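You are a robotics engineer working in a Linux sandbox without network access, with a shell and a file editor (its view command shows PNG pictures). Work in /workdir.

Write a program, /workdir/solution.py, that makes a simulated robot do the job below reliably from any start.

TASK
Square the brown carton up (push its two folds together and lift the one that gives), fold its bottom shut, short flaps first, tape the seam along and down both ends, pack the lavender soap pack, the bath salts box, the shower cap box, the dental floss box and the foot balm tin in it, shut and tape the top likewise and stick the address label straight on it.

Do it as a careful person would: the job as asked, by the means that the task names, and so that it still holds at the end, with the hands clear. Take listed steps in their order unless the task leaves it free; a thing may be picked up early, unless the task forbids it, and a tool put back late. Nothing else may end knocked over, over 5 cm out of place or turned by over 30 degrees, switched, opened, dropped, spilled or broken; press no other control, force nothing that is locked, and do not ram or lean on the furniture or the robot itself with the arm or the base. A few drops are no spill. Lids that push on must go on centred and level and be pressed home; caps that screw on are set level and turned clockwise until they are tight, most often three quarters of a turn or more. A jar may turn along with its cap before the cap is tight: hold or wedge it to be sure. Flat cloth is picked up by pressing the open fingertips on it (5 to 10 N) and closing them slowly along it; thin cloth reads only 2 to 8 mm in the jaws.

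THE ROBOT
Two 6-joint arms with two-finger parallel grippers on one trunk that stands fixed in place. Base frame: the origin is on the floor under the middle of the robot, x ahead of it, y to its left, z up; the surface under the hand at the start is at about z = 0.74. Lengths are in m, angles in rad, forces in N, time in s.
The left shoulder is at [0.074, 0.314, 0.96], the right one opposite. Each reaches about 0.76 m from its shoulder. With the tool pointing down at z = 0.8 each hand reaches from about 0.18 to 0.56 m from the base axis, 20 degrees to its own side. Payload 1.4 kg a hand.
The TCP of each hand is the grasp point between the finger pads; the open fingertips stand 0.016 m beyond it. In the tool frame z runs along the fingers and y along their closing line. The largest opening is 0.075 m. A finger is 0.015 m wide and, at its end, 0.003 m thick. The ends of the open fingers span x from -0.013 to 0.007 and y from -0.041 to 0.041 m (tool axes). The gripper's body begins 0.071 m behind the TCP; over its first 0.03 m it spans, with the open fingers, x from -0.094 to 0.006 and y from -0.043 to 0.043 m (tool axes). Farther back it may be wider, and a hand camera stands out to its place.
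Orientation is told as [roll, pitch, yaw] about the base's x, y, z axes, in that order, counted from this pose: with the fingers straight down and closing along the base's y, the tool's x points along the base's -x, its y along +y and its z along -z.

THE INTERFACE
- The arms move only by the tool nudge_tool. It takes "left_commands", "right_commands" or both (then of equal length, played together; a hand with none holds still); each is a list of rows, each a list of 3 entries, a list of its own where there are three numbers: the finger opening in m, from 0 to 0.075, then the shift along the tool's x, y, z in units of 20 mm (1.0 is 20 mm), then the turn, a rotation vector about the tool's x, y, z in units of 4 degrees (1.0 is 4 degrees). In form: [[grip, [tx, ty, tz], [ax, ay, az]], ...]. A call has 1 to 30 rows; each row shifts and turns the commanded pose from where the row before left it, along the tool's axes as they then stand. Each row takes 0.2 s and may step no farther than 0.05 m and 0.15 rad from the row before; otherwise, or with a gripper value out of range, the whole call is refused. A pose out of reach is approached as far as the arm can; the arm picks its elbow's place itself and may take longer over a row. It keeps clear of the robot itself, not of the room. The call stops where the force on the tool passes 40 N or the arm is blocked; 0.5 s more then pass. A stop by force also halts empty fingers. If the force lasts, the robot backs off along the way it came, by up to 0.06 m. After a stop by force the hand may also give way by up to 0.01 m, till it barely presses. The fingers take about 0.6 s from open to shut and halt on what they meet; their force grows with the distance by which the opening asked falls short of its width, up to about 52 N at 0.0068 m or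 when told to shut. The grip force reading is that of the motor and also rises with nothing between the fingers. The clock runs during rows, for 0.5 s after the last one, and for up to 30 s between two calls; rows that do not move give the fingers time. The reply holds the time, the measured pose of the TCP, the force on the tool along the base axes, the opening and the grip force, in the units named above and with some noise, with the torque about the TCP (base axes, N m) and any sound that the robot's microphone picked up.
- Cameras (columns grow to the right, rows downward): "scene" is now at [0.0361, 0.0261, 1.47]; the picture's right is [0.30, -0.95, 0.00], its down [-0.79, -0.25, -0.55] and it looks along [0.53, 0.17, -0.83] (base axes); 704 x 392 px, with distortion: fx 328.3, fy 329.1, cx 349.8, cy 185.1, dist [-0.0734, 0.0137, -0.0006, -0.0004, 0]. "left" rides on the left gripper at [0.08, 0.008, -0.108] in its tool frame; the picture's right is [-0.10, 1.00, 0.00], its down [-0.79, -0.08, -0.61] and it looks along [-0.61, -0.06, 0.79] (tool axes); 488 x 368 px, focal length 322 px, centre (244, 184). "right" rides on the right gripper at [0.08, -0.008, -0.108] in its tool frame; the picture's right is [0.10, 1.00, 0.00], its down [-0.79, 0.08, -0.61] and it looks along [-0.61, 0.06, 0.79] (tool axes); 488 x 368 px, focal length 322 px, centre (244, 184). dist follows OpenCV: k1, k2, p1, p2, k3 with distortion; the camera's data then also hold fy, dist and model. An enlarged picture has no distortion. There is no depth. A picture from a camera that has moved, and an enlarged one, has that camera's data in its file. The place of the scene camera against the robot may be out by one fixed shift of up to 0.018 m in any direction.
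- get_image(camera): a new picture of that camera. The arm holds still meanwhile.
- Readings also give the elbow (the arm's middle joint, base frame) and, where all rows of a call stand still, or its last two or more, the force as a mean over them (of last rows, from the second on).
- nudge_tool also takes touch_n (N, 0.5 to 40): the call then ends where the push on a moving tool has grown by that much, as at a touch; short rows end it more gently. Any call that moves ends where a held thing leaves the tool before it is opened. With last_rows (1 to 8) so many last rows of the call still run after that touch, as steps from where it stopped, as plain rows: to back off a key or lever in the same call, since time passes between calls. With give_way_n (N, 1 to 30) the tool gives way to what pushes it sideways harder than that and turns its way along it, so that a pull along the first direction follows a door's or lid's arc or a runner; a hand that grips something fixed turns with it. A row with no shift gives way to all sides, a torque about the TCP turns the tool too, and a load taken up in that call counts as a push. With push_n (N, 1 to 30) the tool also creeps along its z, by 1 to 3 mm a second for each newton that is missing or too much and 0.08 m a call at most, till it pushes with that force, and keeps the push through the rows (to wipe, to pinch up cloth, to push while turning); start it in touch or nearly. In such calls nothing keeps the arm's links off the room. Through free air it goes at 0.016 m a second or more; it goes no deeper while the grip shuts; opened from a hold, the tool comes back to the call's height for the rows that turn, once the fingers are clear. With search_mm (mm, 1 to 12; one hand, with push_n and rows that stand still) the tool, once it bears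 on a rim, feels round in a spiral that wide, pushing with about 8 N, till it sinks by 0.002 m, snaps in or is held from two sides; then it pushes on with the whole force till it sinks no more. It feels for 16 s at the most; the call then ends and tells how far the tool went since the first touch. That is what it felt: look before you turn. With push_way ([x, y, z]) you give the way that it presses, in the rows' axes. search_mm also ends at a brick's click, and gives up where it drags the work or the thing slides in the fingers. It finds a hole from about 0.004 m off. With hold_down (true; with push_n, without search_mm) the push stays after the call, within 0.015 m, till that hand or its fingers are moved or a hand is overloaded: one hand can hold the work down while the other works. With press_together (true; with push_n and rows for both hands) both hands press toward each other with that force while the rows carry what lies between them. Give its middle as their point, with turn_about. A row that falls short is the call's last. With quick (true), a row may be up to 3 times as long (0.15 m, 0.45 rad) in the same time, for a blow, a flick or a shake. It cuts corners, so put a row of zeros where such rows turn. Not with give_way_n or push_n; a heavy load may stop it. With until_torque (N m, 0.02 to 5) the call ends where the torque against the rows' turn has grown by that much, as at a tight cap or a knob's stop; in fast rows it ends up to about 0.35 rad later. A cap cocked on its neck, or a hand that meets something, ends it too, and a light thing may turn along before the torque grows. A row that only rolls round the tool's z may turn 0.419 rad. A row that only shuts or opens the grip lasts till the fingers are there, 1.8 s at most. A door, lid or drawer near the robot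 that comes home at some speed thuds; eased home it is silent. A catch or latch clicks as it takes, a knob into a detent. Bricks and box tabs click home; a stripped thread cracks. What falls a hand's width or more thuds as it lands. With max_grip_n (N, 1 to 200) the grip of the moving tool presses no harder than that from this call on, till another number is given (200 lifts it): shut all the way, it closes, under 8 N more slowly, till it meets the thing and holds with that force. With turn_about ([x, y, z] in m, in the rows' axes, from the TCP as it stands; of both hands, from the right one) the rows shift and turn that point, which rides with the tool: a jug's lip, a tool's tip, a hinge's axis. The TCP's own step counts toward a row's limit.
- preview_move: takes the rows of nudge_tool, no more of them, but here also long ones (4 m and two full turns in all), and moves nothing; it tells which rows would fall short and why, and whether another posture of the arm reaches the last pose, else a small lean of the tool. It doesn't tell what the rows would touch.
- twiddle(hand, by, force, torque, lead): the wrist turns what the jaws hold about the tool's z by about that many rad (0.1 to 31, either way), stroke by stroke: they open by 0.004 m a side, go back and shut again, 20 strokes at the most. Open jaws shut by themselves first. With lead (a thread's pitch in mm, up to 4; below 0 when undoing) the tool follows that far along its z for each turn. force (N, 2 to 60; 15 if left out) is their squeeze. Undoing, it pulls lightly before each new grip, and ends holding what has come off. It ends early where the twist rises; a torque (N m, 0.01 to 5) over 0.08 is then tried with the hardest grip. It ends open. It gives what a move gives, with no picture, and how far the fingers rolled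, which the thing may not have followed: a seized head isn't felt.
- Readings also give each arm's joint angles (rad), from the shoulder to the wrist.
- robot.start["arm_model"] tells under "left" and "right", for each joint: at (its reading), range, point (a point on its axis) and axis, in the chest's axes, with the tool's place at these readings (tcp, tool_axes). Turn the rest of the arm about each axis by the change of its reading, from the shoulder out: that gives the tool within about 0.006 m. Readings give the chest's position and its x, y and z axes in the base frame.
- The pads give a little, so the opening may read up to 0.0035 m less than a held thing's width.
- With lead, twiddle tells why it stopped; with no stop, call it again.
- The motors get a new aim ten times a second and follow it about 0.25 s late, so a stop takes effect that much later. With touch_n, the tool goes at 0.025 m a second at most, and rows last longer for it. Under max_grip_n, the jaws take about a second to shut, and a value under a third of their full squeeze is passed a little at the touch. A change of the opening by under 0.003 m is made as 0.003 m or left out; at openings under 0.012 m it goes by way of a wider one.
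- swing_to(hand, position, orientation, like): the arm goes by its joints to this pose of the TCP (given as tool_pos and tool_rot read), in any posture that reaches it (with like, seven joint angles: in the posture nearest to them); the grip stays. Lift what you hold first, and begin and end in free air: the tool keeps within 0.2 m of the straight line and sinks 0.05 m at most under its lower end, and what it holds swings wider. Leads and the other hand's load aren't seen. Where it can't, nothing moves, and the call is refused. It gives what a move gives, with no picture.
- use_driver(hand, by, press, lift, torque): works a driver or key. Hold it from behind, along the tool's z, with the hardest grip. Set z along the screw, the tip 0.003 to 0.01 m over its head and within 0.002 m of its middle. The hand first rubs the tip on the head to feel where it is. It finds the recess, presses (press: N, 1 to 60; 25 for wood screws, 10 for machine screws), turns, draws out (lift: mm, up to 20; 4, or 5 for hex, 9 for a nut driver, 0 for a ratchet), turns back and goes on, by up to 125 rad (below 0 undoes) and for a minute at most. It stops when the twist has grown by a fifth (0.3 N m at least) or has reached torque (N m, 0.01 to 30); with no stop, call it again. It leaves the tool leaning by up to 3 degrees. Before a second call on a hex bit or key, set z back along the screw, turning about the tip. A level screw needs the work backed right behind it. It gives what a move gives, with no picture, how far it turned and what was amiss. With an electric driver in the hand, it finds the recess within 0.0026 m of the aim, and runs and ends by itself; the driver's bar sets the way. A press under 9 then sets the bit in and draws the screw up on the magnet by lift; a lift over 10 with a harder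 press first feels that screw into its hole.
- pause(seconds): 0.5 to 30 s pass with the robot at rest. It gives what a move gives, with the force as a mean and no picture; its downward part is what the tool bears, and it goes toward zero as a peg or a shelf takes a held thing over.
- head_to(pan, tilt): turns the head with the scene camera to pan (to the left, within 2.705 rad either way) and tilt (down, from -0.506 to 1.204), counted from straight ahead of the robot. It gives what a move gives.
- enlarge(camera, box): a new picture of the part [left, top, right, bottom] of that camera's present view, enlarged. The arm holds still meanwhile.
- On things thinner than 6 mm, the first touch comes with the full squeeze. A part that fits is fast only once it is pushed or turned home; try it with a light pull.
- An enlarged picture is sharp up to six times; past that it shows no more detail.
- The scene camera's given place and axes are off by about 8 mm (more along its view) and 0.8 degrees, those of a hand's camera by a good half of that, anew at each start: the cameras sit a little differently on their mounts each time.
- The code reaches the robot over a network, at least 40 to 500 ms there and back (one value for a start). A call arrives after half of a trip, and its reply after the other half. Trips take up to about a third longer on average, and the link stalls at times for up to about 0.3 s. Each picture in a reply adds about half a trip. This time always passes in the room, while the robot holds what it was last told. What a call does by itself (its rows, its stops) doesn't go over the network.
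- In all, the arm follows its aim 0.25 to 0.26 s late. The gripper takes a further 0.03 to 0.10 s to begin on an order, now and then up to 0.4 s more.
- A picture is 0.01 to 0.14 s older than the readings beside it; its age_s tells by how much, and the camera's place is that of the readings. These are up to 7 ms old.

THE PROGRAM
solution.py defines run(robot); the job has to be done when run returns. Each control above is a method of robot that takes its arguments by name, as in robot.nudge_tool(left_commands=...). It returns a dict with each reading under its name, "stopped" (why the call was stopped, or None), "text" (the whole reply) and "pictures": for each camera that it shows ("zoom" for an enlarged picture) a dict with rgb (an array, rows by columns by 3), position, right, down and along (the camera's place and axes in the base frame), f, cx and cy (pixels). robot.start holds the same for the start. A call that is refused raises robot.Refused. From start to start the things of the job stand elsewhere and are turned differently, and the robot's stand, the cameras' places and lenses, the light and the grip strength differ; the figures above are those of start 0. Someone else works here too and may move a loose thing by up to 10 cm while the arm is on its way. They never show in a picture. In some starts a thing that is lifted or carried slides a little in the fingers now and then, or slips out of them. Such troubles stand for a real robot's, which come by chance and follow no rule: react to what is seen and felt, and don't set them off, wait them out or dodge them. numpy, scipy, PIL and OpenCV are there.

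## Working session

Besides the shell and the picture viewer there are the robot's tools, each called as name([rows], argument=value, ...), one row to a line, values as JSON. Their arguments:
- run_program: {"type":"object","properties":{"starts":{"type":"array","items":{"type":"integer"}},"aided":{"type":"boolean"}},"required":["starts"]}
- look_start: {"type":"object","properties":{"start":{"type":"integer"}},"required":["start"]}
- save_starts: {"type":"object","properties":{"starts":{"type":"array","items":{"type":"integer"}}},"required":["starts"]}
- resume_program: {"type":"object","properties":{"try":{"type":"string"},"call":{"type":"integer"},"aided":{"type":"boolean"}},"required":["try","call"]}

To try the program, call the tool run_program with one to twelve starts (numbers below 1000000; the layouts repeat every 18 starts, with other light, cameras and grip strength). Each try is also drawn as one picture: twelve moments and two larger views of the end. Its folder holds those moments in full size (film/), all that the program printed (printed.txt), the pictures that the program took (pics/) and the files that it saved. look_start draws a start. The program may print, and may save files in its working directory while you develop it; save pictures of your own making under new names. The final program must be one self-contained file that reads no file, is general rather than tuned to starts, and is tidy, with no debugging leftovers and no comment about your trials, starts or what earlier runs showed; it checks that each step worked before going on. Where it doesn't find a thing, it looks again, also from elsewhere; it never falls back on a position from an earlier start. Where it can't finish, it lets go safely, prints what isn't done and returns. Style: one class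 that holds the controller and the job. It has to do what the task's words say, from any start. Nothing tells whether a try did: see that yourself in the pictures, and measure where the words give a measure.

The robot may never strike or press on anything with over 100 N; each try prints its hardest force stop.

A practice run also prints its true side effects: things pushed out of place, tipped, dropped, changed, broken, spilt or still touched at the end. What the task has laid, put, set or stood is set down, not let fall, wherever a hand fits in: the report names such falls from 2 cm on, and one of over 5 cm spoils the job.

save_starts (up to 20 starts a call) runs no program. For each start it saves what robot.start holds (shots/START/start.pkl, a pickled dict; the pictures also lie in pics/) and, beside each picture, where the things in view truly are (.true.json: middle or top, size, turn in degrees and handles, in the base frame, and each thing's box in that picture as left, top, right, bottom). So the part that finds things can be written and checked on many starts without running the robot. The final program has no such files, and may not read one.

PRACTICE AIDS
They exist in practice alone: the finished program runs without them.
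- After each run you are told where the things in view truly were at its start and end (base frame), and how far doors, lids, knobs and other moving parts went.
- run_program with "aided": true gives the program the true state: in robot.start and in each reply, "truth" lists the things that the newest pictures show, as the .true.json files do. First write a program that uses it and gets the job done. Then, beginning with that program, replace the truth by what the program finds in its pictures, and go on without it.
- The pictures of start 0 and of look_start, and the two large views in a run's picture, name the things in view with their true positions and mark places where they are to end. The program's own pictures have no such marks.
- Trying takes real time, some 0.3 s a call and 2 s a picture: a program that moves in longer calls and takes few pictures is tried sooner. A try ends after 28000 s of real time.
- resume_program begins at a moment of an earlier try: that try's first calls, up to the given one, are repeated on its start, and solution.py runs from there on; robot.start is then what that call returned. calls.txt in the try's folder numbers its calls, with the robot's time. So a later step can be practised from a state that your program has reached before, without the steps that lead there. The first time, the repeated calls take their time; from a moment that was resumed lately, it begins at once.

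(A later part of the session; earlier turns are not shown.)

```bash
cd /workdir && cat src/f_tape.py src/g_pack.py
```

```text
    # ---------------------------------------------------------------- carrying things

    def take(self, hand, name, grasp, opening):
        """Comes down on a thing that lies on the table, grips it and lifts it."""
        self.travel(hand, raised(self.things[name] @ grasp, 0.075), opening)
        if not self.still_there(name, hand):
            raise Trouble(f'the {name} has been moved')
        goal = self.things[name] @ grasp
        self.follow(hand, raised(goal, vec(0.06, 0.045, 0.03, 0.018, 0.009, 0.003, 0)))
        self.grip(hand, 0, max_grip_n=GOODS_GRIP if name in GOODS else 200)
        self.carried[hand] = name, grasp, max(self.state[hand + '_grip_width'], 0.017)
        self.check_grip(hand)
        self.homes.setdefault(name, self.things[name])
        del self.room[name]
        self.held[hand] = balls_of(grasp, self.sizes.get(name))
        self.load[hand] = np.r_[Z, 0, 0, 0] if name in GOODS else np.r_[3.4 * Z, apply(inv(grasp), (0.02, 0, 0.028))]
        self.move(hand, raised(goal, 0.08), 0.015)
        self.check_grip(hand)

    def holding(self, hand):
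        name, _, width = self.carried[hand]
        return width - (0.012 if name in GOODS else 0.002) < self.state[hand + '_grip_width'] < (0.072 if name in GOODS else 0.026)

    def check_grip(self, hand):
        if not self.holding(hand):
            raise Trouble(f'the {self.carried[hand][0]} is not between the fingers')

    def release(self, hand, opening):
        self.grip(hand, opening)
        self.carried[hand] = self.held[hand] = self.load[hand] = None

    def lay(self, hand, spot):
        """Sets what the hand carries down on the table."""
        name, grasp, _ = self.carried[hand]
        self.travel(hand, raised(spot @ grasp, 0.05))
        self.move(hand, raised(spot @ grasp, 0.002), 0.01)
        self.load[hand] = None
        self.move(hand, spot @ grasp)
        self.check_grip(hand)
        self.release(hand, min(self.state[hand + '_grip_width'] + 0.038, OPEN))
        self.put(name, spot)
        self.move(hand, raised(spot @ grasp, 0.08))

    # ---------------------------------------------------------------- the tape gun

    def carrying_rate(self, spot, along, tilt):
        ways = joined(*(raised(T @ carrying(along, tilt), vec(0, 0.08)) for T in (self.things['gun'], spot)))
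        room = self.rate('right', ways, ('tips', 'gun'), opening=0.06, other=False)
        return np.minimum(room, 0.018) - (0.1 * np.abs(along + 0.062) + 1e-4 * np.abs(tilt - 20))[:, 0]

    def move_gun(self, spot):
        """Takes the gun to another place on the table and makes sure that it lies there."""
        choice, rate = self.search(lambda *choice: self.carrying_rate(spot, *choice), CARRYING_RANGES)
        print('!carry', np.round(choice, 3), r1([rate]))
        self.take('right', 'gun', carrying(*choice), 0.06)
        self.lay('right', spot)
        self.park('right')
        change = inv(spot) @ self.find('gun')
        if np.linalg.norm(place(change)) > 0.025 or abs(yaw_of(change)) > 12:
            raise Trouble('the tape gun does not lie where it should')

    def turning_place(self):
        """A free place where the gun can be laid down with the one grasp and taken with the other."""
        carton, = placed(self.carton, [self.hull()])

        def rating(x, y, yaw, *choice):
            spot = flat_pose(x, y, yaw)
            points = apply(spot, GUN_BALLS[:, :3])
            room = np.min([self.rate('right', raised(spot @ TAPING, vec(0, 0.08)), ('tips', 'gun'), opening=0.06, other=False),
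                           self.free_space(points, ('gun',)) - 0.02, self.on_table(points).min((-1, -2)) - 0.02,
                           block_distance(carton, points).min((-1, -2)) - 0.02], 0)
            return np.minimum(room, 0.018) + self.carrying_rate(spot, *choice) - 0.05 * points[..., 1].max((-1, -2))

        choice, rate = self.search(rating, [(0.25, 0.65), (-0.7, -0.25), (-130, 130)] + CARRYING_RANGES, 0.05)
        print('!park', np.round(choice, 3), r1([rate]))
        return flat_pose(*choice[:3])

    def taping_poses(self, carton, press_x, press_tilt, hold_x, azimuth, tilt, spin):
        """The seam, and where the left hand first presses the flaps shut and later holds the carton down."""
        seam = seam_of(carton)
        return seam, pressing(seam, press_x, 0, 0, press_tilt), pressing(seam, hold_x, 0.052, azimuth, tilt, spin)

    def taping_rate(self, carton, first, second, change_x, third, fourth, last, *left):
        seam, press, hold = self.taping_poses(carton, *left)
        box = [block((-0.1135, -0.0785, -0.2), (0.1135, 0.0785, 0), seam)]
        keys = [(0.15, -TAIL, first)] * 2 + [(ROLLED, 0.02, first), (0.105, 0.012, second), (change_x, 0.012, third),
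                                             (-0.1135, 0.012, fourth), (-ROLLED, -LAST_TAIL, last),
                                             (-ROLLED - 0.015, -LAST_TAIL, CUTTING)]
        gun = gun_at(seam, *glide(keys, (1, 1, 1, 2, 3, 1, 2))) @ TAPING
        presses, holds = raised(press, vec(0, 0.08)), joined(hold, lifted(hold))
        options = dict(ignore=('gun',), opening=HANDLE_WIDTH, held=balls_of(TAPING))
        holding = inverse('left', holds)[0]
        room = np.min([self.rate('left', joined(presses, holds), ('tips', 'gun'), -SHUTTING * Z, opening=0.05,
                                 other=False, more=box),
                       self.rate('right', gun[:, :5], other=inverse('left', press)[0], **options),
                       self.rate('right', gun[:, 4:5], other=holding[:, 1:], **options),
                       self.rate('right', gun[:, 4:], other=holding[:, :1], **options),
                       self.rate('right', gun[:, 7:9], push=roller_push(seam, vec(-2, 5), vec(-7, -2)), other=False,
                                 **options)], 0)
        if not self.packed:
            corners = [self.corner_rate('right', carton @ spun(Y, 180), wall, end) for wall in (FRONT, BACK) for end in (-1, 1)]
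            room = np.minimum(room, np.max(corners, 0) + 0.004)
        awkward = 0.2 * np.maximum(0.43 - carton[..., 0, 3], 0) + 5e-4 * np.maximum(np.abs(wrap(yaw_of(carton) + 47, 180)) - 18, 0)
        return np.minimum(room, 0.016) - (awkward + 3e-5 * (left[1] + left[4] + np.abs(first - 92))
                                          + 1e-5 * (np.abs(first - second) + np.abs(second - third)))[:, 0]

    def roller(self, seam):
        return apply(inv(seam) @ self.tool('right') @ inv(TAPING), ROLLER)

    def roll(self, seam, point, pitch, push, steered):
        """Takes the roller on to a point in the seam's frame with a push. It is steered across the seam and one more way."""
        start, goal = self.rolling[:7], np.r_[point, push, pitch]
        stages = int(np.ceil(max(*np.abs(goal - start) / np.r_[[0.012] * 3, [1.5] * 3, 7], 1)))
        steered = Y + np.abs(steered)
        for stage in range(1, stages + 1):
            miss = self.rolling[:3] - self.roller(seam)
            trim = self.rolling[7:] * np.where(steered + (np.abs(push) < 2), 1, 0.75) + 0.6 * steered * np.clip(miss, -0.012, 0.012)
            aim = np.r_[start + (goal - start) * stage / stages, np.clip(trim, -0.04, 0.04)]
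            values, self.rolling = np.linspace(self.rolling, aim, 4)[1:], aim
            poses = gun_at(seam @ pose(values[:, :3] + values[:, 7:]), 0, 0, values[:, 6]) @ TAPING
            self.follow('right', poses, 0, roller_push(seam, values[:, 3], values[:, 5]))
            self.rollrep(seam)

    def round_corner(self, seam, corner, way, inward):
        """Rolls gently along one face till the roller has gone round its end, and gives the roller's place then."""
        pitch, level = self.rolling[6], self.roller(seam) @ inward
        for _ in range(22):
            sunk = self.roller(seam) @ inward - level
            if sunk > 0.018:
                rest = corner + ROLLER_RADIUS * way + inward * ((self.roller(seam) - corner) @ inward)
                self.rolling[7:] += self.rolling[:3] - rest
                self.rolling[:3] = rest
                return rest
            step = 0.004 * way if sunk < 0.005 else 0.002 * way + 0.003 * inward
            self.roll(seam, self.rolling[:3] + step, pitch, 2.4 * inward - 1.2 * way * (sunk > 0.011), way * (sunk < 0.005))
        raise Trouble('the tape gun does not get round the corner')

    def press_shut(self, left):
        """Presses both long flaps down, each with one fingertip of the left hand, and keeps them so."""
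        for _ in range(4):
            self.travel('left', raised(self.taping_poses(self.carton, *left)[1], 0.08), OPEN)
            self.glance('left')
            press, rest = self.taping_poses(self.carton, *left)[1], self.flaps[UPPER, ::2].copy()
            hover = pose(0.048 * Z - self.carton[:3, 1] * FLAP / 2 * np.diff(np.sin(rest * DEG))) @ press
            self.move('left', hover, 0.01)
            self.play({'left': [self.steps('left', [between(hover, press, k)], OPEN - 0.041 * k,
                                           -Z * min(SHUTTING, 2 + 26 * k))[0] for k in np.linspace(0, 1, 14)]})
            self.flaps[UPPER, ::2] = 90
            share, = self.survey([self.scene_picture(place(self.carton), 0.22)], (0.008, 0.008, 0), (0, 0, 3))
            self.rep('shut',0);self.hand_picture('left')
            self.flaps[UPPER, ::2] = rest.clip(50)
            if share > 0.7 and self.state['left_grip_width'] < 0.0365:
                return
            print('?press', share)
            self.follow('left', raised(self.aimed('left'), np.linspace(0, 0.09, 12)))
            self.look_over(0, (8, 0, 8, 0))
        raise Trouble('the long flaps do not go down together')

    def tape(self):
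        """Shuts the long flaps and runs one strip of tape up the one end, along the seam and down the other."""
        first, second, change_x, third, fourth, last, *left = self.arrange(self.taping_rate, TAPING_RANGES, 0.005)
        self.park('left')
        self.take('right', 'gun', TAPING, 0.06)
        self.press_shut(left)
        seam, _, hold = self.taping_poses(self.carton, *left)
        self.travel('right', gun_at(seam, 0.15, -TAIL, first) @ TAPING)
        self.run_tape(seam, hold, first, second, change_x, third, fourth, last)
        self.ease_off('left')
        self.park('left')
        self.lay('right', self.things['gun'])
        self.look_over()
        if not self.taped():
            raise Trouble('the tape does not cover the seam')

    def taped(self):
        """Tells whether the whole seam is more deeply coloured than the bare card beside it."""
        seam = seam_of(self.carton)
        picture = self.scene_picture(place(seam), 0.16)
        points = vec(np.linspace(-0.1, 0.1, 21)[:, None], vec(-0.01, 0.01, -0.05, 0.05), 0)
        saturation = sample(colours(picture['rgb'])[1], project(picture, apply(seam, points)))
        print('!taped', r1(saturation[:, :2].min(1) / np.median(saturation[:, 2:]), 10))
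        return (saturation[:, :2] > 1.3 * np.median(saturation[:, 2:])).mean() > 0.9

    def run_tape(self, seam, hold, first, second, change_x, third, fourth, last):
        corner, top = (ROLLED - ROLLER_RADIUS) * X, ROLLER_RADIUS * Z
        self.rolling = np.r_[0.15, 0, -TAIL, 0, 0, 0, first, 0, 0, 0]
        self.roll(seam, (ROLLED + 0.002, 0, -TAIL), first, 0 * X, X + Z)
        self.roll(seam, (ROLLED, 0, -TAIL), first, -5 * X, Z)
        self.roll(seam, (ROLLED, 0, -0.026), first, -5 * X, Z)
        self.roll(seam, (ROLLED, 0, -0.016), first, -2.4 * X, Z)
        point = self.round_corner(seam, corner, Z, -X)
        self.roll(seam, point - 0.016 * X, second, -6 * Z, X)
        self.roll(seam, top + change_x * X, third, -6 * Z, X)
        self.flaps[UPPER, ::2] = 90
        self.ease_off('left')
        self.travel('left', lifted(hold), HOLD_OPENING)
        self.press_on('left', hold)
        self.rep('hold',0)
        self.roll(seam, top - 0.08 * X, fourth, -6 * Z, X)
        self.roll(seam, top - 0.094 * X, fourth, -2.4 * Z, X)
        point = self.round_corner(seam, -corner, -X, -Z)
        self.roll(seam, point - 0.012 * Z, fourth, 5 * X, Z)
        end = vec(-ROLLED, 0, -LAST_TAIL)
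        self.roll(seam, end, last, 5 * X, Z)
        for pitch in np.arange(last + 6, CUTTING, 5):
            self.roll(seam, end, pitch, 5 * X, Z)
            if 'snap' in self.state['text']:
                break
        self.roll(seam, end, pitch, 0 * X, Z)
        self.roll(seam, end - 0.024 * X, pitch, 0 * X, Z)
        self.move('right', raised(self.aimed('right'), 0.1), 0.012)
        self.rep('cut',0)

    # ---------------------------------------------------------------- packing the goods

    def stowing_rate(self, carton, size, spot, along, tilt, *way):
        """The room that the left hand has as it sets one of the goods down in the carton."""
        walls = placed(carton, [block((-half, -0.06, -0.05), (half, 0, HINGE[i % 2] + FLAP), wall_frame(90.0, i))
                                for i, half in enumerate([LENGTH / 2, WIDTH / 2] * 2)])
        things, (middle, half) = way_in(carton, size, spot, vec(0, 0.12, 0.3, 0.6, 1), *way), box_of(size)
        poses, options = things @ goods_grasp(size, along, tilt), dict(opening=size[1] + 0.01, other=False)
        room = np.min([self.rate('left', poses, {'table', *GOODS}, more=walls, **options),
                       self.rate('left', poses[:, :2], set(self.room), more=placed(carton, self.packed.values()), **options) + 0.004]
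                      + [block_distance(wall, apply(things @ middle, CORNERS * half)).min((-1, -2)) + 0.002 for wall in walls], 0)
        return np.minimum(room, 0.012) - 5e-5 * (np.abs(way[0]) + np.abs(way[1]) + 2 * np.abs(way[2]) + 0.2 * np.abs(way[5]))[:, 0]

    def packing_rate(self, carton, side=None):
        """How well the carton stands for the left arm, with a given side (or either) of it away from that arm."""
        way = place(carton) - vec(0.06, 0.3, 0)
        turn = yaw_of(carton) + 90 * (side or 1) - np.arctan2(way[..., 1], way[..., 0]) / DEG
        askew, rim = np.abs(wrap(turn, 360 if side else 180)), rim_of(carton, vec(0.114, 0.079, 0.05))
        apart = [0.1 * (block_distance(self.room[name][0], rim).min(-1) - 0.02) for name in GOODS if name in self.room]
        reach = np.abs(np.hypot(way[..., 0], way[..., 1]) - 0.475)
        return np.min([0.0005 * (22 - askew), 0.01 - 0.2 * np.maximum(reach - 0.055, 0)] + apart, 0).ravel()

    def picking_rate(self, name, thing, grasp, opening):
        return self.rate('left', raised(thing @ grasp, vec(0, 0.04, 0.08)), ('table', name), opening=opening, other=False,
                         more=self.panels()[:8])

    def shift(self, name):
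        """Takes one of the goods in whatever way there is room for, and sets it down where there is more."""
        size, thing = self.sizes[name], self.things[name]
        step, carton = 90 if size[0] < 0.065 else 180, placed(self.carton, [self.hull()])[0]

        def rating(turn, askew, tilt, x, y, yaw):
            spot, grasp = flat_pose(x, y, yaw), spun(Z, askew) @ turned_grasp(size, turn, 0, tilt, step)
            points = apply(spot, box_points(size))
            there = np.min([self.picking_rate(name, spot, grasp, OPEN),
                            self.picking_rate(name, spot, turned_grasp(size, 0, 0, 25), OPEN),
                            self.free_space(points, (name,)) - 0.01, block_distance(carton, points).min((-1, -2)) - 0.02,
                            self.on_table(points).min((-1, -2)) - 0.01], 0)
            return (np.minimum(self.picking_rate(name, thing, grasp, OPEN), there).clip(None, 0.015) + 0.2 * there.clip(None, 0.03)
                    - (3e-4 * np.abs(askew) + 2e-5 * np.abs(tilt))[:, 0])

        (turn, askew, tilt, *spot), rate = self.search(
            rating, [(-180, 180), (-15, 15), (-30, 62), (0.25, 0.55), (0, 0.6), (-180, 180)], 0.015)
        print('!shift', name, r1([turn, askew, tilt], 1), np.round(spot, 2), r1([rate]))
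        self.demand(rate, f'take the {name}')
        self.take('left', name, spun(Z, askew) @ turned_grasp(size, turn, 0, tilt, step), OPEN)
        self.lay('left', flat_pose(*spot))
        self.park('left')

    def pack(self, name):
        """Packs a thing in the row along the wall that lies away from the left arm. Each row has a wall of its own."""
        if name in self.packed:
            return
        row = next(row for row in ROWS if name in row)
        side = next((np.sign(T[1, 3]) * (1 if other in row else -1) for other, (T, _) in self.packed.items()), None)
        self.arrange(lambda carton, spare: self.packing_rate(carton + 0 * spare[..., None, None], side), [(0, 1)], 0.004,
                     360 if side else 180)

        def rating(turn, along, tilt, *way):
            picking = self.picking_rate(name, self.things[name], turned_grasp(size, turn, along, tilt), opening)
            stowing = self.stowing_rate(self.carton, size, row[name], along, tilt, *way)
            return np.minimum(stowing, picking - 0.004) + 0.05 * np.minimum(picking, 0.025)

        for attempt in range(3):
            self.find(name)
            size, opening = self.sizes[name], min(self.sizes[name][1] + 0.024, OPEN)
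            (turn, along, tilt, *way), rate = self.search(rating, [(-180, 180)] + PACKING_RANGES, 0.005)
            print('!pack', name, np.round([turn, along, tilt, *way], 2), r1([rate]))
            if rate > 0.003 - 0.004 * attempt or attempt == 2:
                break
            if rate > self.search(partial(self.stowing_rate, self.carton, size, row[name]), PACKING_RANGES)[1] - 0.003:
                break
            self.shift(name)
        self.demand(rate, f'pack the {name}')
        self.take('left', name, turned_grasp(size, turn, along, tilt), opening)
        shares = np.r_[np.linspace(1, 0.2, 9), 0.13, 0.08, 0.04, 0.015, 0, -0.005]
        poses = way_in(self.carton, size, row[name], shares, *way) @ goods_grasp(size, along, tilt)
        self.travel('left', poses[0])
        self.check_grip('left')
        self.follow('left', poses)
        self.rep('down', 0, C=floor_of(self.carton))
        self.load['left'] = None
        self.release('left', min(self.state['left_grip_width'] + 0.011, OPEN))
        self.follow('left', poses[-2::-1])
        if not self.lies_in_carton(name):
            self.find(name)
            raise Trouble(f'the {name} is not in the carton')

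    def views_inside(self):
        self.park(*HANDS)
        yield self.scene_picture(place(self.carton), 0.18)
        for q in self.viewpoints('left', place(self.carton), 3, 20):
            self.travel('left', forward('left', q))
            yield self.hand_picture('left')

    def lies_in_carton(self, name):
        """Looks for a thing's colour on the carton's floor, and notes the thing as packed where it shows."""
        floor, (hue, spread, levels, _) = floor_of(self.carton), LOOKS[name]
        points = vec(np.arange(-0.11, 0.11, 0.002)[:, None], np.arange(-0.074, 0.075, 0.002), self.sizes[name][2])
        for picture in self.views_inside():
            hues, saturation, _ = colours(picture['rgb'])
            alike = (np.abs(wrap(hues - hue)) < spread) * (saturation > levels[1]) * picture['clear']
            seen = sample(alike, project(picture, apply(floor, points))) > 0.9
            t = self.truth(name); print('!in', picture['hand'], seen.sum(), seen.any() and r1(points[seen].mean(0)), t and (r1(apply(inv(floor),t['centre'])),t['yaw'],t['tilt']))
            if seen.sum() > 100:
                spot = floor @ moved(*points[seen].mean(0)[:2], 0)
                self.packed[name], = placed(inv(self.carton) @ spot, [box_of(self.sizes[name])])
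                self.weight += 0.5
                return True
        return False
```

```bash
cd /workdir && cat src/h_label.py src/w_job.py src/x_dev.py; cat dryall.sh lg.sh; (./dryall.sh 2 10 11 9 > /tmp/dryall.out 2>&1 &)
```

```text
    # ---------------------------------------------------------------- the address label

    def labelling_rate(self, carton, azimuth, side, picking, laying, turn):
        box = [block((-0.114, -0.079, -0.1), (0.114, 0.079, 0), seam_of(carton))]
        grip = raised(self.things['label'], FEEDER_TOP) @ label_grip(azimuth, side, picking, 0, 0.0002 * picking)
        way = label_place(carton, turn, azimuth) @ label_grip(azimuth, side, laying, vec(-0.03, 0), vec(0.11, 0.01))
        options = dict(opening=0.026, other=False, more=box)
        room = np.min([self.rate('right', grip @ moved(0, 0, vec(0, -0.02, -0.045)), ('label',), **options),
                       self.rate('right', grip, **options) + 0.004,
                       self.rate('right', joined(way, way[:, 1:] @ moved(0, 0, -0.044)), opening=0.008, other=False, more=box)], 0)
        return np.minimum(room, 0.012) - (2e-5 * np.abs(azimuth) + 1e-4 * (picking + laying - 30))[:, 0]

    def stick_label(self):
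        """Peels the label off its feeder by the free end, lays it on the carton from the far end on, and presses it."""
        self.find('label')
        azimuth, side, picking, laying, turn = self.arrange(self.labelling_rate, LABELLING_RANGES, 0.004)
        self.travel('right', forward('right', self.viewpoints('right', place(self.things['label']) + FEEDER_TOP * Z, 1)[0]))
        if not self.still_there('label', 'right'):
            raise Trouble('the label feeder has been moved')
        label, spot = raised(self.things['label'], FEEDER_TOP), label_place(self.carton, turn, azimuth)
        grip = label @ label_grip(azimuth, side, picking, 0, 0.0002 * picking)
        self.travel('right', grip @ moved(0, 0, -0.045), 0.026)
        self.follow('right', grip @ moved(0, 0, np.linspace(-0.04, 0, 6)))
        for _ in range(3):
            self.grip('right', 0, max_grip_n=200)
            self.rep('shut', .09, C=label)
            if self.state['right_grip_width'] < 0.001:
                break
            self.grip('right', 0.026)
            self.move('right', pose(-0.005 * label[:3, 0]) @ self.aimed('right'))
        else:
            raise Trouble('the fingers catch the feeder')
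        self.follow('right', label @ label_grip(azimuth, side, picking, vec(0.003, 0.008, 0.015, 0.02, 0.025, 0.03),
                                                vec(0.006, 0.015, 0.03, 0.05, 0.08, 0.12)))
        self.travel('right', spot @ label_grip(azimuth, side, laying, -0.03, 0.11))
        self.rep('over', .12, C=spot)
        for height in (0.085, 0.065, 0.045, 0.025, 0.011):
            back = np.sqrt(0.097 ** 2 - min(height, 0.08) ** 2) - 0.099
            self.move('right', spot @ label_grip(azimuth, side, laying, back, height), 0.004)
        self.move('right', self.aimed('right'), opening=0.008)
        self.move('right', self.aimed('right') @ moved(0, 0, -0.044), 0.003)
        self.move('right', raised(self.aimed('right'), 0.04))
        self.park('right')
        self.things['label on carton'] = self.labelled()

    def labelled(self):
        """The label's frame on the carton, by the white patch there."""
        seam = seam_of(self.carton)
        picture = self.scene_picture(place(seam), 0.16)
        points = vec(np.arange(-0.11, 0.11, 0.001)[:, None], np.arange(-0.075, 0.075, 0.001), 0)
        _, saturation, light = (sample(part, project(picture, apply(seam, points))) for part in colours(picture['rgb']))
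        white = ((saturation < 0.25) & (light > np.median(light))).astype(np.uint8)
        white = cv2.morphologyEx(white, cv2.MORPH_OPEN, np.ones((3, 3))) > 0
        if white.sum() < 2500:
            raise Trouble('the label is not on the carton')
        (x, y), (length, width), turn = cv2.minAreaRect(points[white][:, :2].astype(np.float32))
        turn = wrap(turn + 90 * (length < width), 180)
        print('!labelled', r1([x, y, length, width]), round(turn), self.truth('address label'))
        return seam @ moved(x, y, 0) @ spun(Z, turn)

    def press_label(self):
        """Presses the label on with both fingertips, dab by dab from its middle outward."""
        label = self.things['label on carton']

        def dab(along, tilt, turn):
            return label @ moved(along, 0, 0.001) @ spun(Z, 180 * (turn > 0)) @ leaning(0, tilt)

        def best(hand):
            def rating(tilt, turn):
                poses = raised(dab(vec(-0.05, 0.05, -0.05, 0.05), tilt, turn), vec(0, 0, 0.03, 0.03))
                return np.minimum(self.rate(hand, poses, push=-10 * Z, opening=0.04), 0.015) - 1e-4 * np.abs(tilt[:, 0])

            return *self.search(rating, [(-35, 35), (-1, 1)]), hand

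        choice, rate, hand = max(map(best, HANDS), key=lambda option: option[1])
        print('!dab', hand, r1(choice, 1), r1([rate]))
        self.travel(hand, raised(dab(0, *choice), 0.03), 0.04)
        for along in sorted(np.linspace(-0.05, 0.05, 9), key=abs):
            self.follow(hand, raised(dab(along, *choice), vec(0.014, 0.004, 0, 0, 0, 0, 0.014)),
                        push=np.outer(vec(0, 0, 0.5, 1, 1, 0, 0), -10 * Z))
        self.move(hand, raised(dab(along, *choice), 0.03))
        self.park(hand)
        if abs(wrap(yaw_of(self.labelled()) - yaw_of(self.carton), 180)) > 8:
            raise Trouble('the label is not straight')

    # ---------------------------------------------------------------- the job

    def let_go(self):
        """Sets down what the hands carry, opens them and takes them clear."""
        taken = [carried[0] for carried in self.carried.values() if carried]
        for hand in HANDS:
            with suppress(Trouble, self.robot.Refused):
                if self.carried[hand] and self.holding(hand):
                    self.lay(hand, self.things[self.carried[hand][0]])
                self.release(hand, min(self.state[hand + '_grip_width'] + 0.022, OPEN))
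                if self.clearance(hand, self.aim[hand], more=self.panels()) < 0.02:
                    ways = [self.aimed(hand) @ moved(0, 0, -0.05), raised(self.aimed(hand), 0.05)]
                    self.move(hand, max(ways, key=lambda T: min(inverse(hand, T)[1], 0)), 0.012)
                self.park(hand)
        if self.shear != FLAT:
            with suppress(Trouble):
                self.look_over(4, 10)
        for name in taken:
            with suppress(Trouble):
                if name not in GOODS or not self.lies_in_carton(name):
                    self.find(name)

    def shutting(self, end, peak):
        return [(f'folding the short flaps of the {end}', self.fold_short_flaps, peak),
                (f'folding the front flap of the {end}', self.crease, FRONT),
                (f'folding the back flap of the {end}', self.crease, BACK), (f'taping the {end}', self.tape)]

    def work(self):
        """Does the steps in their order. A step that goes wrong is tried again."""
        steps = [('finding the things', self.look_round),
                 ('laying the tape gun ready', lambda: self.move_gun(self.turning_place())),
                 ('squaring the carton up', self.square_up), *self.shutting('bottom', 150),
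                 ('turning the carton over', self.turn_over),
                 *((f'packing the {name}', self.pack, name) for row in ROWS for name in row), *self.shutting('top', 138),
                 ('laying the label on', self.stick_label), ('pressing the label', self.press_label),
                 ('putting the tape gun back', lambda: self.move_gun(self.homes['gun']))]
        for number, (name, step, *arguments) in enumerate(steps):
            if self.dstep(number, name): continue
            for _ in range(5):
                try:
                    step(*arguments)
                    break
                except (Trouble, self.robot.Refused) as trouble:
                    reason = trouble
                    self.dtrouble(trouble)
                    self.let_go()
            else:
                print(f'Not done, because {reason}:', ', '.join(name for name, *_ in steps[number:]))
                return
        print('The carton is packed, taped and labelled.')
    # dev helpers
    def truth(s,name):
        for t in s.state.get('truth',[]):
            if t['name']==name: return t
    def dfound(s,name,p):
        t=s.truth({'carton':'brown carton','gun':'blue tape gun','label':'address label'}.get(name,name));F=s.things[name];e=''
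        if t:
            G=flat_pose(*t['centre'][:2],t['yaw']);G=G@moved(.075,0,0) if name=='carton' else G@spun(Z,90) if name=='label' else G
            e=r1(place(F)[:2]-place(G)[:2])+[round(wrap(yaw_of(F)-yaw_of(G),180 if name in GOODS else 360))]
        print('found',name.split()[0],(p['hand'] or 's')[0],r1(F[:2,3])+[round(yaw_of(F))],e,round(s.misfit*1e3))
    def dstep(s,n,name):
        if n<getattr(s,'dfirst',0): return True
        if n>LAST: raise Stop()
        s.dfirst=n;s.dn=0
        if n: s.dsave('s%d'%n)
        print('\n#',n,name,'t=%d'%s.state['clock'],'cpu=%d'%time.process_time())
    def dtrouble(s,t):
        import traceback
        print('? step',s.dfirst,str(t)[:150],*[f'{f.name}:{f.lineno}' for f in traceback.extract_tb(t.__traceback__)[1:]][:4]);s.dn+=1
        if s.overview is not None: s.scene_picture()
        if s.dn>=TRIES: raise Stop()
    def angles(s):
        out=[]
        for t in s.state.get('truth',[]):
            if 'now' in t and abs(t['now'])>=3 and abs(t['now']-90)>=3 and 'back wall' not in t['name']: out.append(''.join(w[0] for w in t['name'].split()[2:]).upper()+'=%g'%t['now'])
            if t['name']=='brown carton': out.append(f"C{r1(t['centre'])}y{t['yaw']:g}t{t['tilt']}".replace(' ',''))
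        return ' '.join(sorted(out))
    def dsave(s,tag):
        d={k:v for k,v in s.__dict__.items() if k not in('robot','state')}
        d['overview']={k:(v if k in('f','cx','cy','pose','given','hand') else np.zeros((392,704,0))) for k,v in d['overview'].items()}
        s.state.update(s.robot.pause(seconds=.5));d['_clock']=s.state['clock']
        pickle.dump(d,open(tag+'.pkl','wb'))
    def dcheck(s):
        (c,r),(d,t)=[arm_balls(h,inverse(h,s.command[h])[0],s.opening[h]) for h in HANDS]
        g=ball_gap(c,r,d,t)
        m=min(inverse(h,s.command[h])[1] for h in HANDS)
        p=min((block_distance(o,a[4:])-b[4:]).min() for o in s.room['robot'] for a,b in((c,r),(d,t)))
        f=sys._getframe()
        while f.f_back and f.f_code.co_name in('dcheck','play','move','follow'):f=f.f_back
        if g<.012 or m<.012 or p<.008: print('!cmdgap',r1([g,m,p]),f.f_code.co_name,f.f_lineno)
    def dwatch(s):
        W=s.__dict__.setdefault('dw',{});f=sys._getframe(2);names=[]
        while f and f.f_code.co_name not in('work','go','run'):
            if f.f_code.co_name not in('play','move','follow','<lambda>'): names.append(f'{f.f_code.co_name}:{f.f_lineno}')
            f=f.f_back
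        who=' '.join(names[:3]);mine=[c[0] for c in s.carried.values() if c]
        for t in s.state.get('truth',[]):
            n=t['name']
            if 'centre' not in t or 'now' in t or 'inside' in n or 'plug' in n: continue
            v=np.r_[np.array(t['centre'])*1e3,t.get('yaw',0),t.get('tilt',0)];d=v-W.setdefault(n,v);d[3]=wrap(d[3])
            if np.abs(d).max()>3:
                W[n]=v
                busy=any(w.split(':')[0] in('tip_over','carry','drag','slide_flat','square_up') for w in names[:2]) and not who.startswith('travel')
                if any(m in n for m in mine) or busy and ('carton' in n or n in s.packed): continue
                print('MOVED',n,r1(d,1),who)
    def dload(s):
        import base64
        s.load=dict.fromkeys(HANDS);s.stands=[];s.sizes=dict(GOODS);s.__dict__.update(pickle.loads(base64.b64decode(STATE)))
        if 'gun_home' in s.__dict__: s.homes={'gun':s.gun_home}
    def rollrep(s,S):
        RP=apply(inv(TAPING),ROLLER);L=inv(S)@s.tool('right')@inv(TAPING)
        print('[',*r1(s.roller(S)),'t',*r1(s.rolling[7:]),s.state.get('text','').partition('heard:')[2].split('\n')[0],end=']')
    def rep(s,t,w=.22,P=None,C=None):
        C=s.carton if C is None else C
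        if w: s.scene_picture(place(C) if P is None else P,w)
        print(t,*[f"{h[0]}{r1(apply(inv(C),s.tip(h)))}F{r1(s.force(h)@C[:3,:3],1)}w{s.state[h+'_grip_width']*1e3:.1f}".replace(' ','') for h in HANDS],s.angles(),s.state['stopped'][:60] if s.state.get('stopped') else '')

import pickle,json,time,sys,builtins
LOG=[]
def print(*a,end='\n',**k):
    t=' '.join(map(str,a))+end;LOG.append(t)
    if QUIET<2 or t.lstrip()[:1] in '?NT': builtins.print(t,end='')
QUIET=0
LAST,TRIES=99,4
class Stop(Exception): pass
def go(robot):
    s=resume(robot) if 'STATE' in globals() else Packer(robot)
    try: s.work()
    except Stop: pass
    finally: open('log.txt','w').write(''.join(LOG))
    return s
np.set_printoptions(precision=4,suppress=True,linewidth=170)
def r1(a,k=1e3): return [int(round(float(x)*k)) for x in np.ravel(a)]
def resume(robot):
    s=Packer.__new__(Packer);s.robot=robot;s.state=dict(robot.start);s.random=np.random.default_rng(0);s.dload();return s
#!/bin/bash
cd /workdir; cp solution.py /tmp/sol.py; echo ${@:-0 1 2 3 4 5 7 8 9 10 11 12 13 14 15 16 17} | tr ' ' '\n' | SOL=/tmp/sol.py xargs -P2 -n1 python3 dry.py -q > /tmp/dryall.txt 2>&1; sort -n -s /tmp/dryall.txt | cut -c1-330
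#!/bin/bash
# lg.sh RUN[_startN] [from-step [to-step]] : log
f=$(ls -d /workdir/runs/$1* | head -1)/log.txt; sed -n "/^# ${2:-1} /,/^# ${3:-99} /p" $f | sed 's/0, 0, 0, 0\]/]/; s/ front \[.*//; s/, /,/g; s/  */ /g' | grep -v '^$' | grep -v "${X:-^flap\|^seen}" | cut -c1-${W:-200}
```

```bash
cd /workdir && W=420 X='^seen\|^flap' ./lg.sh 099_start2 16 17 | head -60
```

```text
# 16 taping the top t=1069 cpu=112
!here [ 92.038 90.472 0.042 90. 38. 38. -0.048 15. -0.045 -20.375 20. 169.047] [-163]
!there [ 0.427 -0.095 -61.966 90.774 74.364 0.05 84.902 35.176 34.999 -0.051 30.358 -0.07 -43.549 44.989 178.55 ] [5]
!drag 1 [8] right 2 [ -0.08 1. -26. ] [427,-95,-62] [0]
!survey [388,-43,792] [-102,89] [37,84,42,84,90,90,90,90] [82]
!glance right [-2,2,0] [82]
MOVED foot balm tin [-1,-2,-5,0,-3] grip:734 leave_flap:1688 drag:1747
!survey [423,-95,792] [-63,89] [36,84,40,84,90,90,90,90] [99]
!here [ 89.064 73.944 0.05 77.782 30.831 36.211 -0.051 30.752 -0.071 -42.286 48.963 175.756] [6]
found gun r [354,-375,35] [-9,4,0] 32
!survey [423,-94,792] [-63,89] [36,84,40,84,90,90,90,90] [78]
!glance left [-1,0,0] [78]
!survey [423,-95,792] [-63,89] [90,84,90,84,90,90,90,90] [100]
shut l[-65,-6,45]F[-2,-1,17]w35.0 r[238,-225,34]F[0,0,0]w21.9 C[372,-134,792]y117t90 
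[ 137 -4 -55 t 3 5 4 ][ 128 0 -51 t 5 7 8 ][ 121 -1 -51 t 3 8 8 ][ 120 -1 -50 t 3 8 9 ][ 119 -1 -51 t 2 9 9 rip][ 118 0 -50 t 1 9 9 ][ 118 0 -44 t 1 9 9 ][ 118 0 -35 t 1 9 11 rip][ 118 0 -26 t 1 9 11 ][ 119 0 -20 t 0 9 11 rip][ 120 0 -18 t 0 9 10 ][ 120 0 -13 t 0 9 11 ][ 120 0 -7 t 0 9 12 ][ 118 1 0 t 0 9 11 ][ 112 2 4 t 0 8 9 ][ 106 4 10 t 0 7 9 ][ 93 -1 10 t 0 5 9 ][ 92 -1 10 t 26 5 1 ][ 91 0 9 t 25 6 0 rip][ 90 1 
[ 39 0 7 t -8 7 0 rip][ 27 1 7 t -8 7 0 rip][ 13 0 7 t -9 7 0 ][ 2 -1 6 t -8 7 0 rip][ -8 -1 6 t -8 8 0 rip][ -19 -1 6 t -9 8 0 ][ -33 1 6 t -10 9 0 rip][ -46 1 6 t -10 8 0 rip][ -58 1 5 t -9 8 0 ][ -72 3 5 t -8 7 0 rip][ -81 3 5 t -6 6 0 rip][ -84 -1 5 t -5 4 0 ][ -86 -3 6 t -6 5 0 ]!cmdgap [10,429,26] roll 2030
[ -94 -3 6 t -8 7 0 ]!cmdgap [7,429,24] roll 2030
[ -94 -3 6 t -8 8 0 ]!cmdgap [2,429,22] roll 2030
[ -95 -2 6 t -10 10 0 ]!cmdgap [-4,429,19] roll 2030
[ -95 -2 6 t -14 11 0 ]!cmdgap [-15,423,15] roll 2030
[ -95 -2 6 t -21 13 0 ]!cmdgap [-25,411,11] roll 2030
[ -95 -2 6 t -28 14 0 ]!cmdgap [-35,400,8] roll 2030
[ -95 -2 6 t -36 16 0 ]!cmdgap [-41,392,6] roll 2030
[ -95 -2 6 t -40 17 0 ]!cmdgap [-44,389,6] roll 2030
[ -95 -2 6 t -40 18 0 ]!cmdgap [-46,387,5] roll 2030
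[ -95 -2 6 t -40 20 0 ]!cmdgap [-46,385,5] roll 2030
[ -95 -2 6 t -40 21 0 ]!cmdgap [-46,382,5] roll 2030
[ -95 -2 6 t -40 23 0 ]!cmdgap [-44,380,5] roll 2030
[ -95 -2 6 t -40 24 0 ]!cmdgap [-43,377,4] roll 2030
[ -95 -2 6 t -40 25 0 ]!cmdgap [-47,375,4] roll 2030
[ -96 -2 6 t -40 27 0 ]!cmdgap [-50,373,4] roll 2030
[ -96 -2 6 t -40 28 0 ]!cmdgap [-54,371,4] roll 2030
[ -96 -2 6 t -40 29 0 ]!cmdgap [-57,368,3] roll 2030
[ -96 -2 6 t -40 31 0 ]!cmdgap [-59,366,3] roll 2030
[ -96 -2 6 t -40 32 0 ]!cmdgap [-61,364,3] roll 2030
[ -96 -2 6 t -40 33 0 ]!cmdgap [-62,362,2] roll 2030
[ -96 -2 6 t -40 34 0 ]!cmdgap [-62,359,2] roll 2030
[ -96 -2 6 t -40 36 0 ]!cmdgap [-61,357,2] roll 2030
[ -96 -2 6 t -40 37 0 ]? step 16 the tape gun does not get round the corner tape:2076 run_tape:2110 round_corner:2045
!cmdgap [-54,357,2] grip 734
!cmdgap [-45,357,2] let_go 2331
~ [-5,1,0,-4,-5,6]~~ [-1,1,0,-4,-3,5]!survey [424,-95,792] [-63,89] [90,84,89,84,90,90,90,90] [92]
~ [0,0,0,0,-3,1]found gun r [287,-267,-82] [-27,11,-9] 33
!here [ 96.553 81.029 0.044 86.645 38. 35.87 -0.056 17.048 -0.082 -41.579 55. 141.987] [-1]
!there [ 0.425 -0.096 -49.606 88.193 84.676 0.019 72.944 37.961 36.668 -0.073 48.604 -0.059 -58.153 46.31 167.256] [0]
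~ [1,0,-1,2,7,2]~~ [0,0,0,2,7,1]?still gun [-11,-40,0] 0.0387261666877728
~ [2,-1,-1,3,1,1]found gun s [312,-284,-55] [-15,4,0] 5
? step 16 the gun has been moved tape:2072 take:1916
!survey [423,-95,792] [-63,89] [90,84,89,84,90,90,90,90] [91]
found gun s [312,-284,-55] [-15,4,0] 6
!here [ 88.263 81.586 0.032 86.605 22. 36.072 -0.065 21.242 -0.082 -45.168 55. 144.648] [0]
!there [ 0.425 -0.096 -50.368 94.653 74.311 0.043 63.339 36.212 37.082 -0.075 41.16 -0.067 -59.3 53.372 158.275] [0]
found gun r [312,-285,-55] [-15,3,0] 27
!survey [424,-97,792] [-63,89] [90,84,89,84,90,90,90,90] [77]
!glance left [2,0,0] [77]
!survey [423,-95,792] [-63,89] [90,84,90,84,90,90,90,90] [79]
shut l[-89,-9,44]F[-3,-1,18]w34.1 r[87,-210,34]F[2,1,-3]w21.9 C[372,-134,792]y117t90 
[ 137 -4 -53 t 2 4 4 ][ 128 0 -50 t 3 6 6 ][ 121 -2 -51 t 2 6 6 ][ 120 -1 -51 t 1 7 7 ][ 119 -1 -51 t 1 8 8 rip][ 118 -1 -51 t 1 8 8 ][ 118 -1 -45 t 1 9 9 ][ 118 0 -36 t 0 10 11 rip][ 118 0 -27 t 0 10 12 ][ 120 0 -22 t 0 10 12 ][ 120 0 -14 t 0 10 12 ][ 120 1 -13 t 0 10 11 ][ 120 1 -6 t 0 9 12 ][ 118 1 -3 t 0 9 11 ][ 115 1 2 t 0 8 10 ][ 108 4 9 t 0 7 10 ][ 98 1 10 t 0 5 10 ][ 94 -1 10 t 22 4 2 rip][ 93 -1 9 t 22 5 1 ]
[ 16 0 8 t -9 4 0 ][ 10 0 7 t -6 4 0 rip][ 0 -2 7 t -6 5 0 ][ -10 -3 6 t -6 6 0 rip][ -22 -2 6 t -8 7 0 ][ -35 0 6 t -9 8 0 rip][ -49 1 5 t -9 9 0 rip][ -60 2 5 t -8 8 0 rip][ -71 2 5 t -6 7 0 ]!cmdgap [11,440,19] roll 2030
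[ -81 3 4 t -5 6 0 rip]!cmdgap [9,425,17] roll 2030
```

```bash
cd /workdir && W=260 X='^seen\|^flap\|^\[ ' ./lg.sh 099_start8 8 9 | head -60
```

```text
# 8 packing the lavender soap pack t=720 cpu=88
!here [0.979] [1]
!there [ 0.415 -0.118 31.307 0.212] [6]
!drag 1 [8] right 0 [ 0. -1. 12.14] [415,-118,31] [0]
!survey [424,-51,792] [31,90] [0,4,3,1,90,90,90,90] [84]
!glance right [-1,-4,0] [84]
!survey [416,-116,792] [31,92] [1,4,2,1,90,90,90,90] [98]
!here [0.936] [6]
found lavender s [317,243,-105] [-2,-5,0] 14
!pack lavender soap pack [99.06 -0.53 18.59 -0.14 16.48 1.55 0. -0.04 2.99 -0.35] [9]
found lavender l [319,245,-106] [0,-3,-1] 17
MOVED brown carton [3,-12,0,-1,-6] pack:2202
down l[36,60,71]F[1,-3,10]w49.7 r[301,175,252]F[0,0,0]w23.4 C[465,-185,793]y-149t84 
MOVED brown carton [2,-7,-1,2,6] grip:734 release:1938 pack:2205
MOVED brown carton [-6,3,0,-2,0] pack:2206
MOVED lavender soap pack [-5,6,0,-2,0] pack:2206
!in None 381 [36,50,28] ([39,52,13],23.0,0)
# 9 packing the bath salts box t=774 cpu=92
```

```bash
cd /workdir && cat e_probe.py | head -70; cat m16.py | head -60; ls runs/100* runs/101*; cat /tmp/dryall.out
```

```text
def run(robot):
    s=Packer(robot);s.park(*HANDS);R=np.random.default_rng(int(abs(s.state['clock'])*1e3));out=[]
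    def row(A,B):
        d=inv(A)@B;return [.05,(d[:3,3]/.02).tolist(),(rotvec(d[:3,:3])/(4*DEG)).tolist()]
    for hand in HANDS:
        home=s.command[hand];n=0
        while n<260:
            T=moved(R.uniform(.12,.36),SIDE[hand]*R.uniform(-.15,.55),R.uniform(.75,1.15))@leaning(R.uniform(-180,180),R.uniform(0,70),R.uniform(-180,180))
            q,m=inverse(hand,T);U=moved(.07,0,.05)@T;u,m2=inverse(hand,U)
            if min(m,m2)<.08: continue
            def gap(q):
                c,r=arm_balls(hand,q,.05);return min(min((block_distance(o,c[...,4:,:])-r[4:]).min() for o in s.room['robot']+[block((0,SIDE[hand]*.3-.05,.89),(.12,SIDE[hand]*.3+.05,1.01))]),ball_gap(c[...,14:,:],r[14:],c[...,:8,:],r[:8]).min())
            if not -.025<gap(q)<.04 or gap(u)<.035: continue
            way=[forward(hand,x) for x in np.linspace(inverse(hand,home)[0],u,7)]+[T]
            if gap(np.linspace(inverse(hand,home)[0],u,12))<.03: continue
            n+=1
            try: t=robot.preview_move(**{hand+'_commands':[row(a,b) for a,b in zip(way,way[1:])]})['text']
            except robot.Refused as e: t='refused '+str(e)
            out.append((hand,q,u,t))
    pickle.dump(out,open('probe.pkl','wb'))
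import os;os.environ['OMP_NUM_THREADS']='1'
exec(open('m15.py').read().split("gp=block")[0])
def bd(lo,hi,P):
    d=np.abs(P-(lo+hi)/2)-(hi-lo)/2;return np.linalg.norm(np.maximum(d,0),axis=-1)+np.minimum(d.max(-1),0)
def gap(x,K):
    B=x[:3*K].reshape(K,3);px,pz0,pz1,py,br,bz,dw=x[3*K:]
    P=(T[:,None,:3,3]+np.einsum('nij,kj->nki',T[:,:3,:3],vec(B[:,0],0,B[:,1])))*np.c_[np.ones(len(sd)),sd,np.ones(len(sd))][:,None]
    P=np.concatenate([P,c[:,4:14]],1);R=np.r_[B[:,2],r[4:14]+dw]
    g=np.minimum(bd(vec(-.2,-py,pz0),vec(px,py,pz1),P),np.hypot(np.hypot(P[...,0]-.06,P[...,1]-.3),np.maximum(P[...,2]-bz,0)+np.maximum(.89-P[...,2],0))-br)-R
    return g.min(1)
R_=np.random.default_rng(0)
for K in(2,3,4):
    best=None
    for t in range(25):
        x0=np.r_[np.c_[R_.uniform(-.07,.07,K),R_.uniform(-.14,0,K),R_.uniform(.03,.06,K)].ravel(),.15,.855,.895,.41,.05,1,0]
        def res(x): g=gap(x,K);return np.r_[np.where(b,g,np.minimum(g,0))/.004,(x[3*K:]-vec(.15,.855,.895,.41,.05,1,0))/vec(.002,.02,.02,.02,.02,.03,.02)]
        f=least_squares(res,x0,loss='soft_l1',max_nfev=40)
        if best is None or f.cost<best.cost: best=f
    g=gap(best.x,K);builtins.print(K,round(best.cost),r1(best.x),'boundary',r1(np.percentile(g[b],[0,10,50,90,97,100])),'free',r1(np.percentile(g[~b],[0,3,10])),flush=True)
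runs/100_start15:
calls.txt
film
film.png
pics
printed.txt
probe.pkl
solution.py

runs/101_start6:
calls.txt
film
film.png
pics
printed.txt
probe.pkl
solution.py
```

```bash
cd /workdir && W=330 X='^seen\|^flap' ./lg.sh 099_start8 16 17 | head -50
```

```text
# 16 taping the top t=1148 cpu=131
!here [92.015 91.273 0.029 90. 37.952 38. -0.057 15. -0.034 25.072 20. 60.609] [-231]
!there [ 0.484 -0.051 150.517 91.695 77.227 0.031 88.42 31.577 35.988 -0.08 26.875 -0.047 -50.625 55. 91.648] [12]
!drag 1 [8] right 2 [ 0.08 1. 63. ] [484,-52,690] [1]
!survey [488,-13,792] [73,90] [40,84,42,84,90,90,90,90] [57]
!glance right [6,14,0] [57]
MOVED dental floss box [-6,1,2,0,1] grip:734 take_flap:1676 drag:1742
MOVED foot balm tin [-5,0,1,-1,1] grip:734 take_flap:1676 drag:1742
!survey [477,-54,792] [-29,89] [38,84,41,84,90,90,90,90] [87]
!here [ 93.751 74.148 0.05 76.213 37.862 36.618 -0.048 39.426 -0.039 -52.944 52.235 95.722] [13]
found gun r [488,-531,28] [-11,-10,-1] 33
!survey [480,-53,792] [-29,89] [38,84,41,84,90,90,90,90] [51]
!glance left [2,2,0] [51]
MOVED brown carton [-2,8,0,-2,0] press_shut:2055 tape:2073
MOVED lavender soap pack [-1,7,0,-2,-1] press_shut:2055 tape:2073
MOVED bath salts box [-2,5,0,-2,-1] press_shut:2055 tape:2073
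MOVED dental floss box [4,9,-1,-2,-1] press_shut:2055 tape:2073
MOVED foot balm tin [2,6,-1,-3,0] press_shut:2055 tape:2073
!survey [480,-49,792] [-32,89] [90,84,90,84,90,90,90,90] [98]
shut l[-66,-16,47]F[-4,-2,20]w35.7 r[254,-447,29]F[0,0,0]w22.0 BTF=26.8 C[443,-107,792]y149t90 
[ 138 -2 -56 t 4 2 6 ][ 131 -1 -52 t 4 3 10 ][ 130 0 -51 t 3 3 11 ][ 129 0 -50 t 2 3 12 ][ 128 1 -49 t 2 3 12 rip][ 127 0 -49 t 1 3 11 ][ 127 -1 -44 t 1 3 11 ][ 127 0 -36 t 1 3 12 ][ 127 0 -27 t 1 3 13 ][ 127 0 -21 t 0 4 14 ][ 129 -1 -14 t 0 4 13 ][ 129 1 -11 t 0 4 12 ][ 128 1 -9 t 0 4 12 ][ 127 0 -3 t 0 4 12 ][ 127 0 0 t 0 4 12
~ [2,-3,-2,-1,-11,1]?desync left [8,-35,-22,-14,-75,5]
~ [0,-3,-2,-3,-13,1]?desync left [1,-34,-17,-26,-89,3]
? step 16 the left arm does not follow its command tape:2076 run_tape:2105 travel:898
!survey [479,-48,792] [-32,89] [90,84,89,84,90,90,90,90] [65]
?look again 0.03327395482989156
?look again 0.07571117456531003
?look again 0.07423050100919948
found gun s [489,-529,26] [-9,-5,-2] 7
!here [ 92.451 66.262 0.016 85.019 36.41 35.455 -0.074 31.689 -0.073 -61.038 48.939 132.481] [13]
found gun r [487,-533,27] [-11,-9,-1] 35
!survey [478,-44,792] [-32,89] [90,84,90,84,90,90,90,90] [64]
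!glance left [-4,2,0] [64]
MOVED brown carton [-4,4,0,-1,0] press_shut:2055 tape:2073
MOVED lavender soap pack [-3,5,0,-1,0] press_shut:2055 tape:2073
MOVED bath salts box [-4,2,0,-1,0] press_shut:2055 tape:2073
MOVED shower cap box [-2,4,-1,-4,-1] press_shut:2055 tape:2073
MOVED dental floss box [-1,4,0,-1,0] press_shut:2055 tape:2073
!survey [477,-45,792] [-33,89] [90,84,90,84,90,90,90,90] [94]
shut l[-98,-6,47]F[-4,-1,21]w33.9 r[268,-445,29]F[-1,0,1]w21.7 BTF=-3.2 C[439,-103,792]y148t90 
[ 133 -2 -60 t 2 3 2 ][ 131 0 -53 t 5 3 8 ][ 130 -1 -50 t 4 4 10 ][ 129 0 -49 t 3 4 10 ][ 128 0 -50 t 2 4 10 rip][ 127 1 -50 t 2 4 10 ][ 127 -1 -47 t 1 4 9 ][ 127 0 -35 t 1 4 12 ][ 127 0 -26 t 1 4 13 ][ 128 -1 -22 t 1 4 13 ][ 129 0 -15 t 0 5 14 ][ 129 0 -13 t 0 5 13 ][ 129 1 -7 t 0 5 14 ][ 128 1 -5 t 0 4 13 ][ 126 -1 3 t 0 4 14 
[ 2 1 13 t -10 1 0 ][ -7 0 13 t -8 0 0 ][ -18 0 13 t -7 0 0 ][ -27 0 13 t -6 0 0 ][ -39 0 13 t -5 0 0 ][ -48 -2 12 t -5 0 0 ][ -59 -2 12 t -4 1 0 ][ -69 -2 12 t -4 2 0 ][ -79 0 12 t -5 3 0 ][ -86 1 13 t -5 3 0 ][ -89 1 13 t -5 2 0 ][ -95 2 14 t -5 2 0 ][ -100 1 14 t -4 1 0 ][ -102 1 14 t -3 0 0 ][ -105 1 14 t -3 -1 0 ][ -123 -6 
MOVED lavender soap pack [5,-4,0,2,0] roll:2030 run_tape:2115 tape:2076
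MOVED bath salts box [6,-1,0,2,0] roll:2030 run_tape:2115 tape:2076
MOVED shower cap box [4,0,0,1,0] roll:2030 run_tape:2115 tape:2076
[ -115 -6 -58 t 1 6 4 ]MOVED brown carton [21,-2,0,6,0] roll:2030 run_tape:2115 tape:2076
MOVED lavender soap pack [16,-4,0,6,0] roll:2030 run_tape:2115 tape:2076
MOVED bath salts box [19,6,0,6,0] roll:2030 run_tape:2115 tape:2076
MOVED shower cap box [13,11,0,6,0] roll:2030 run_tape:2115 tape:2076
MOVED dental floss box [8,-7,0,7,0] roll:2030 run_tape:2115 tape:2076
```

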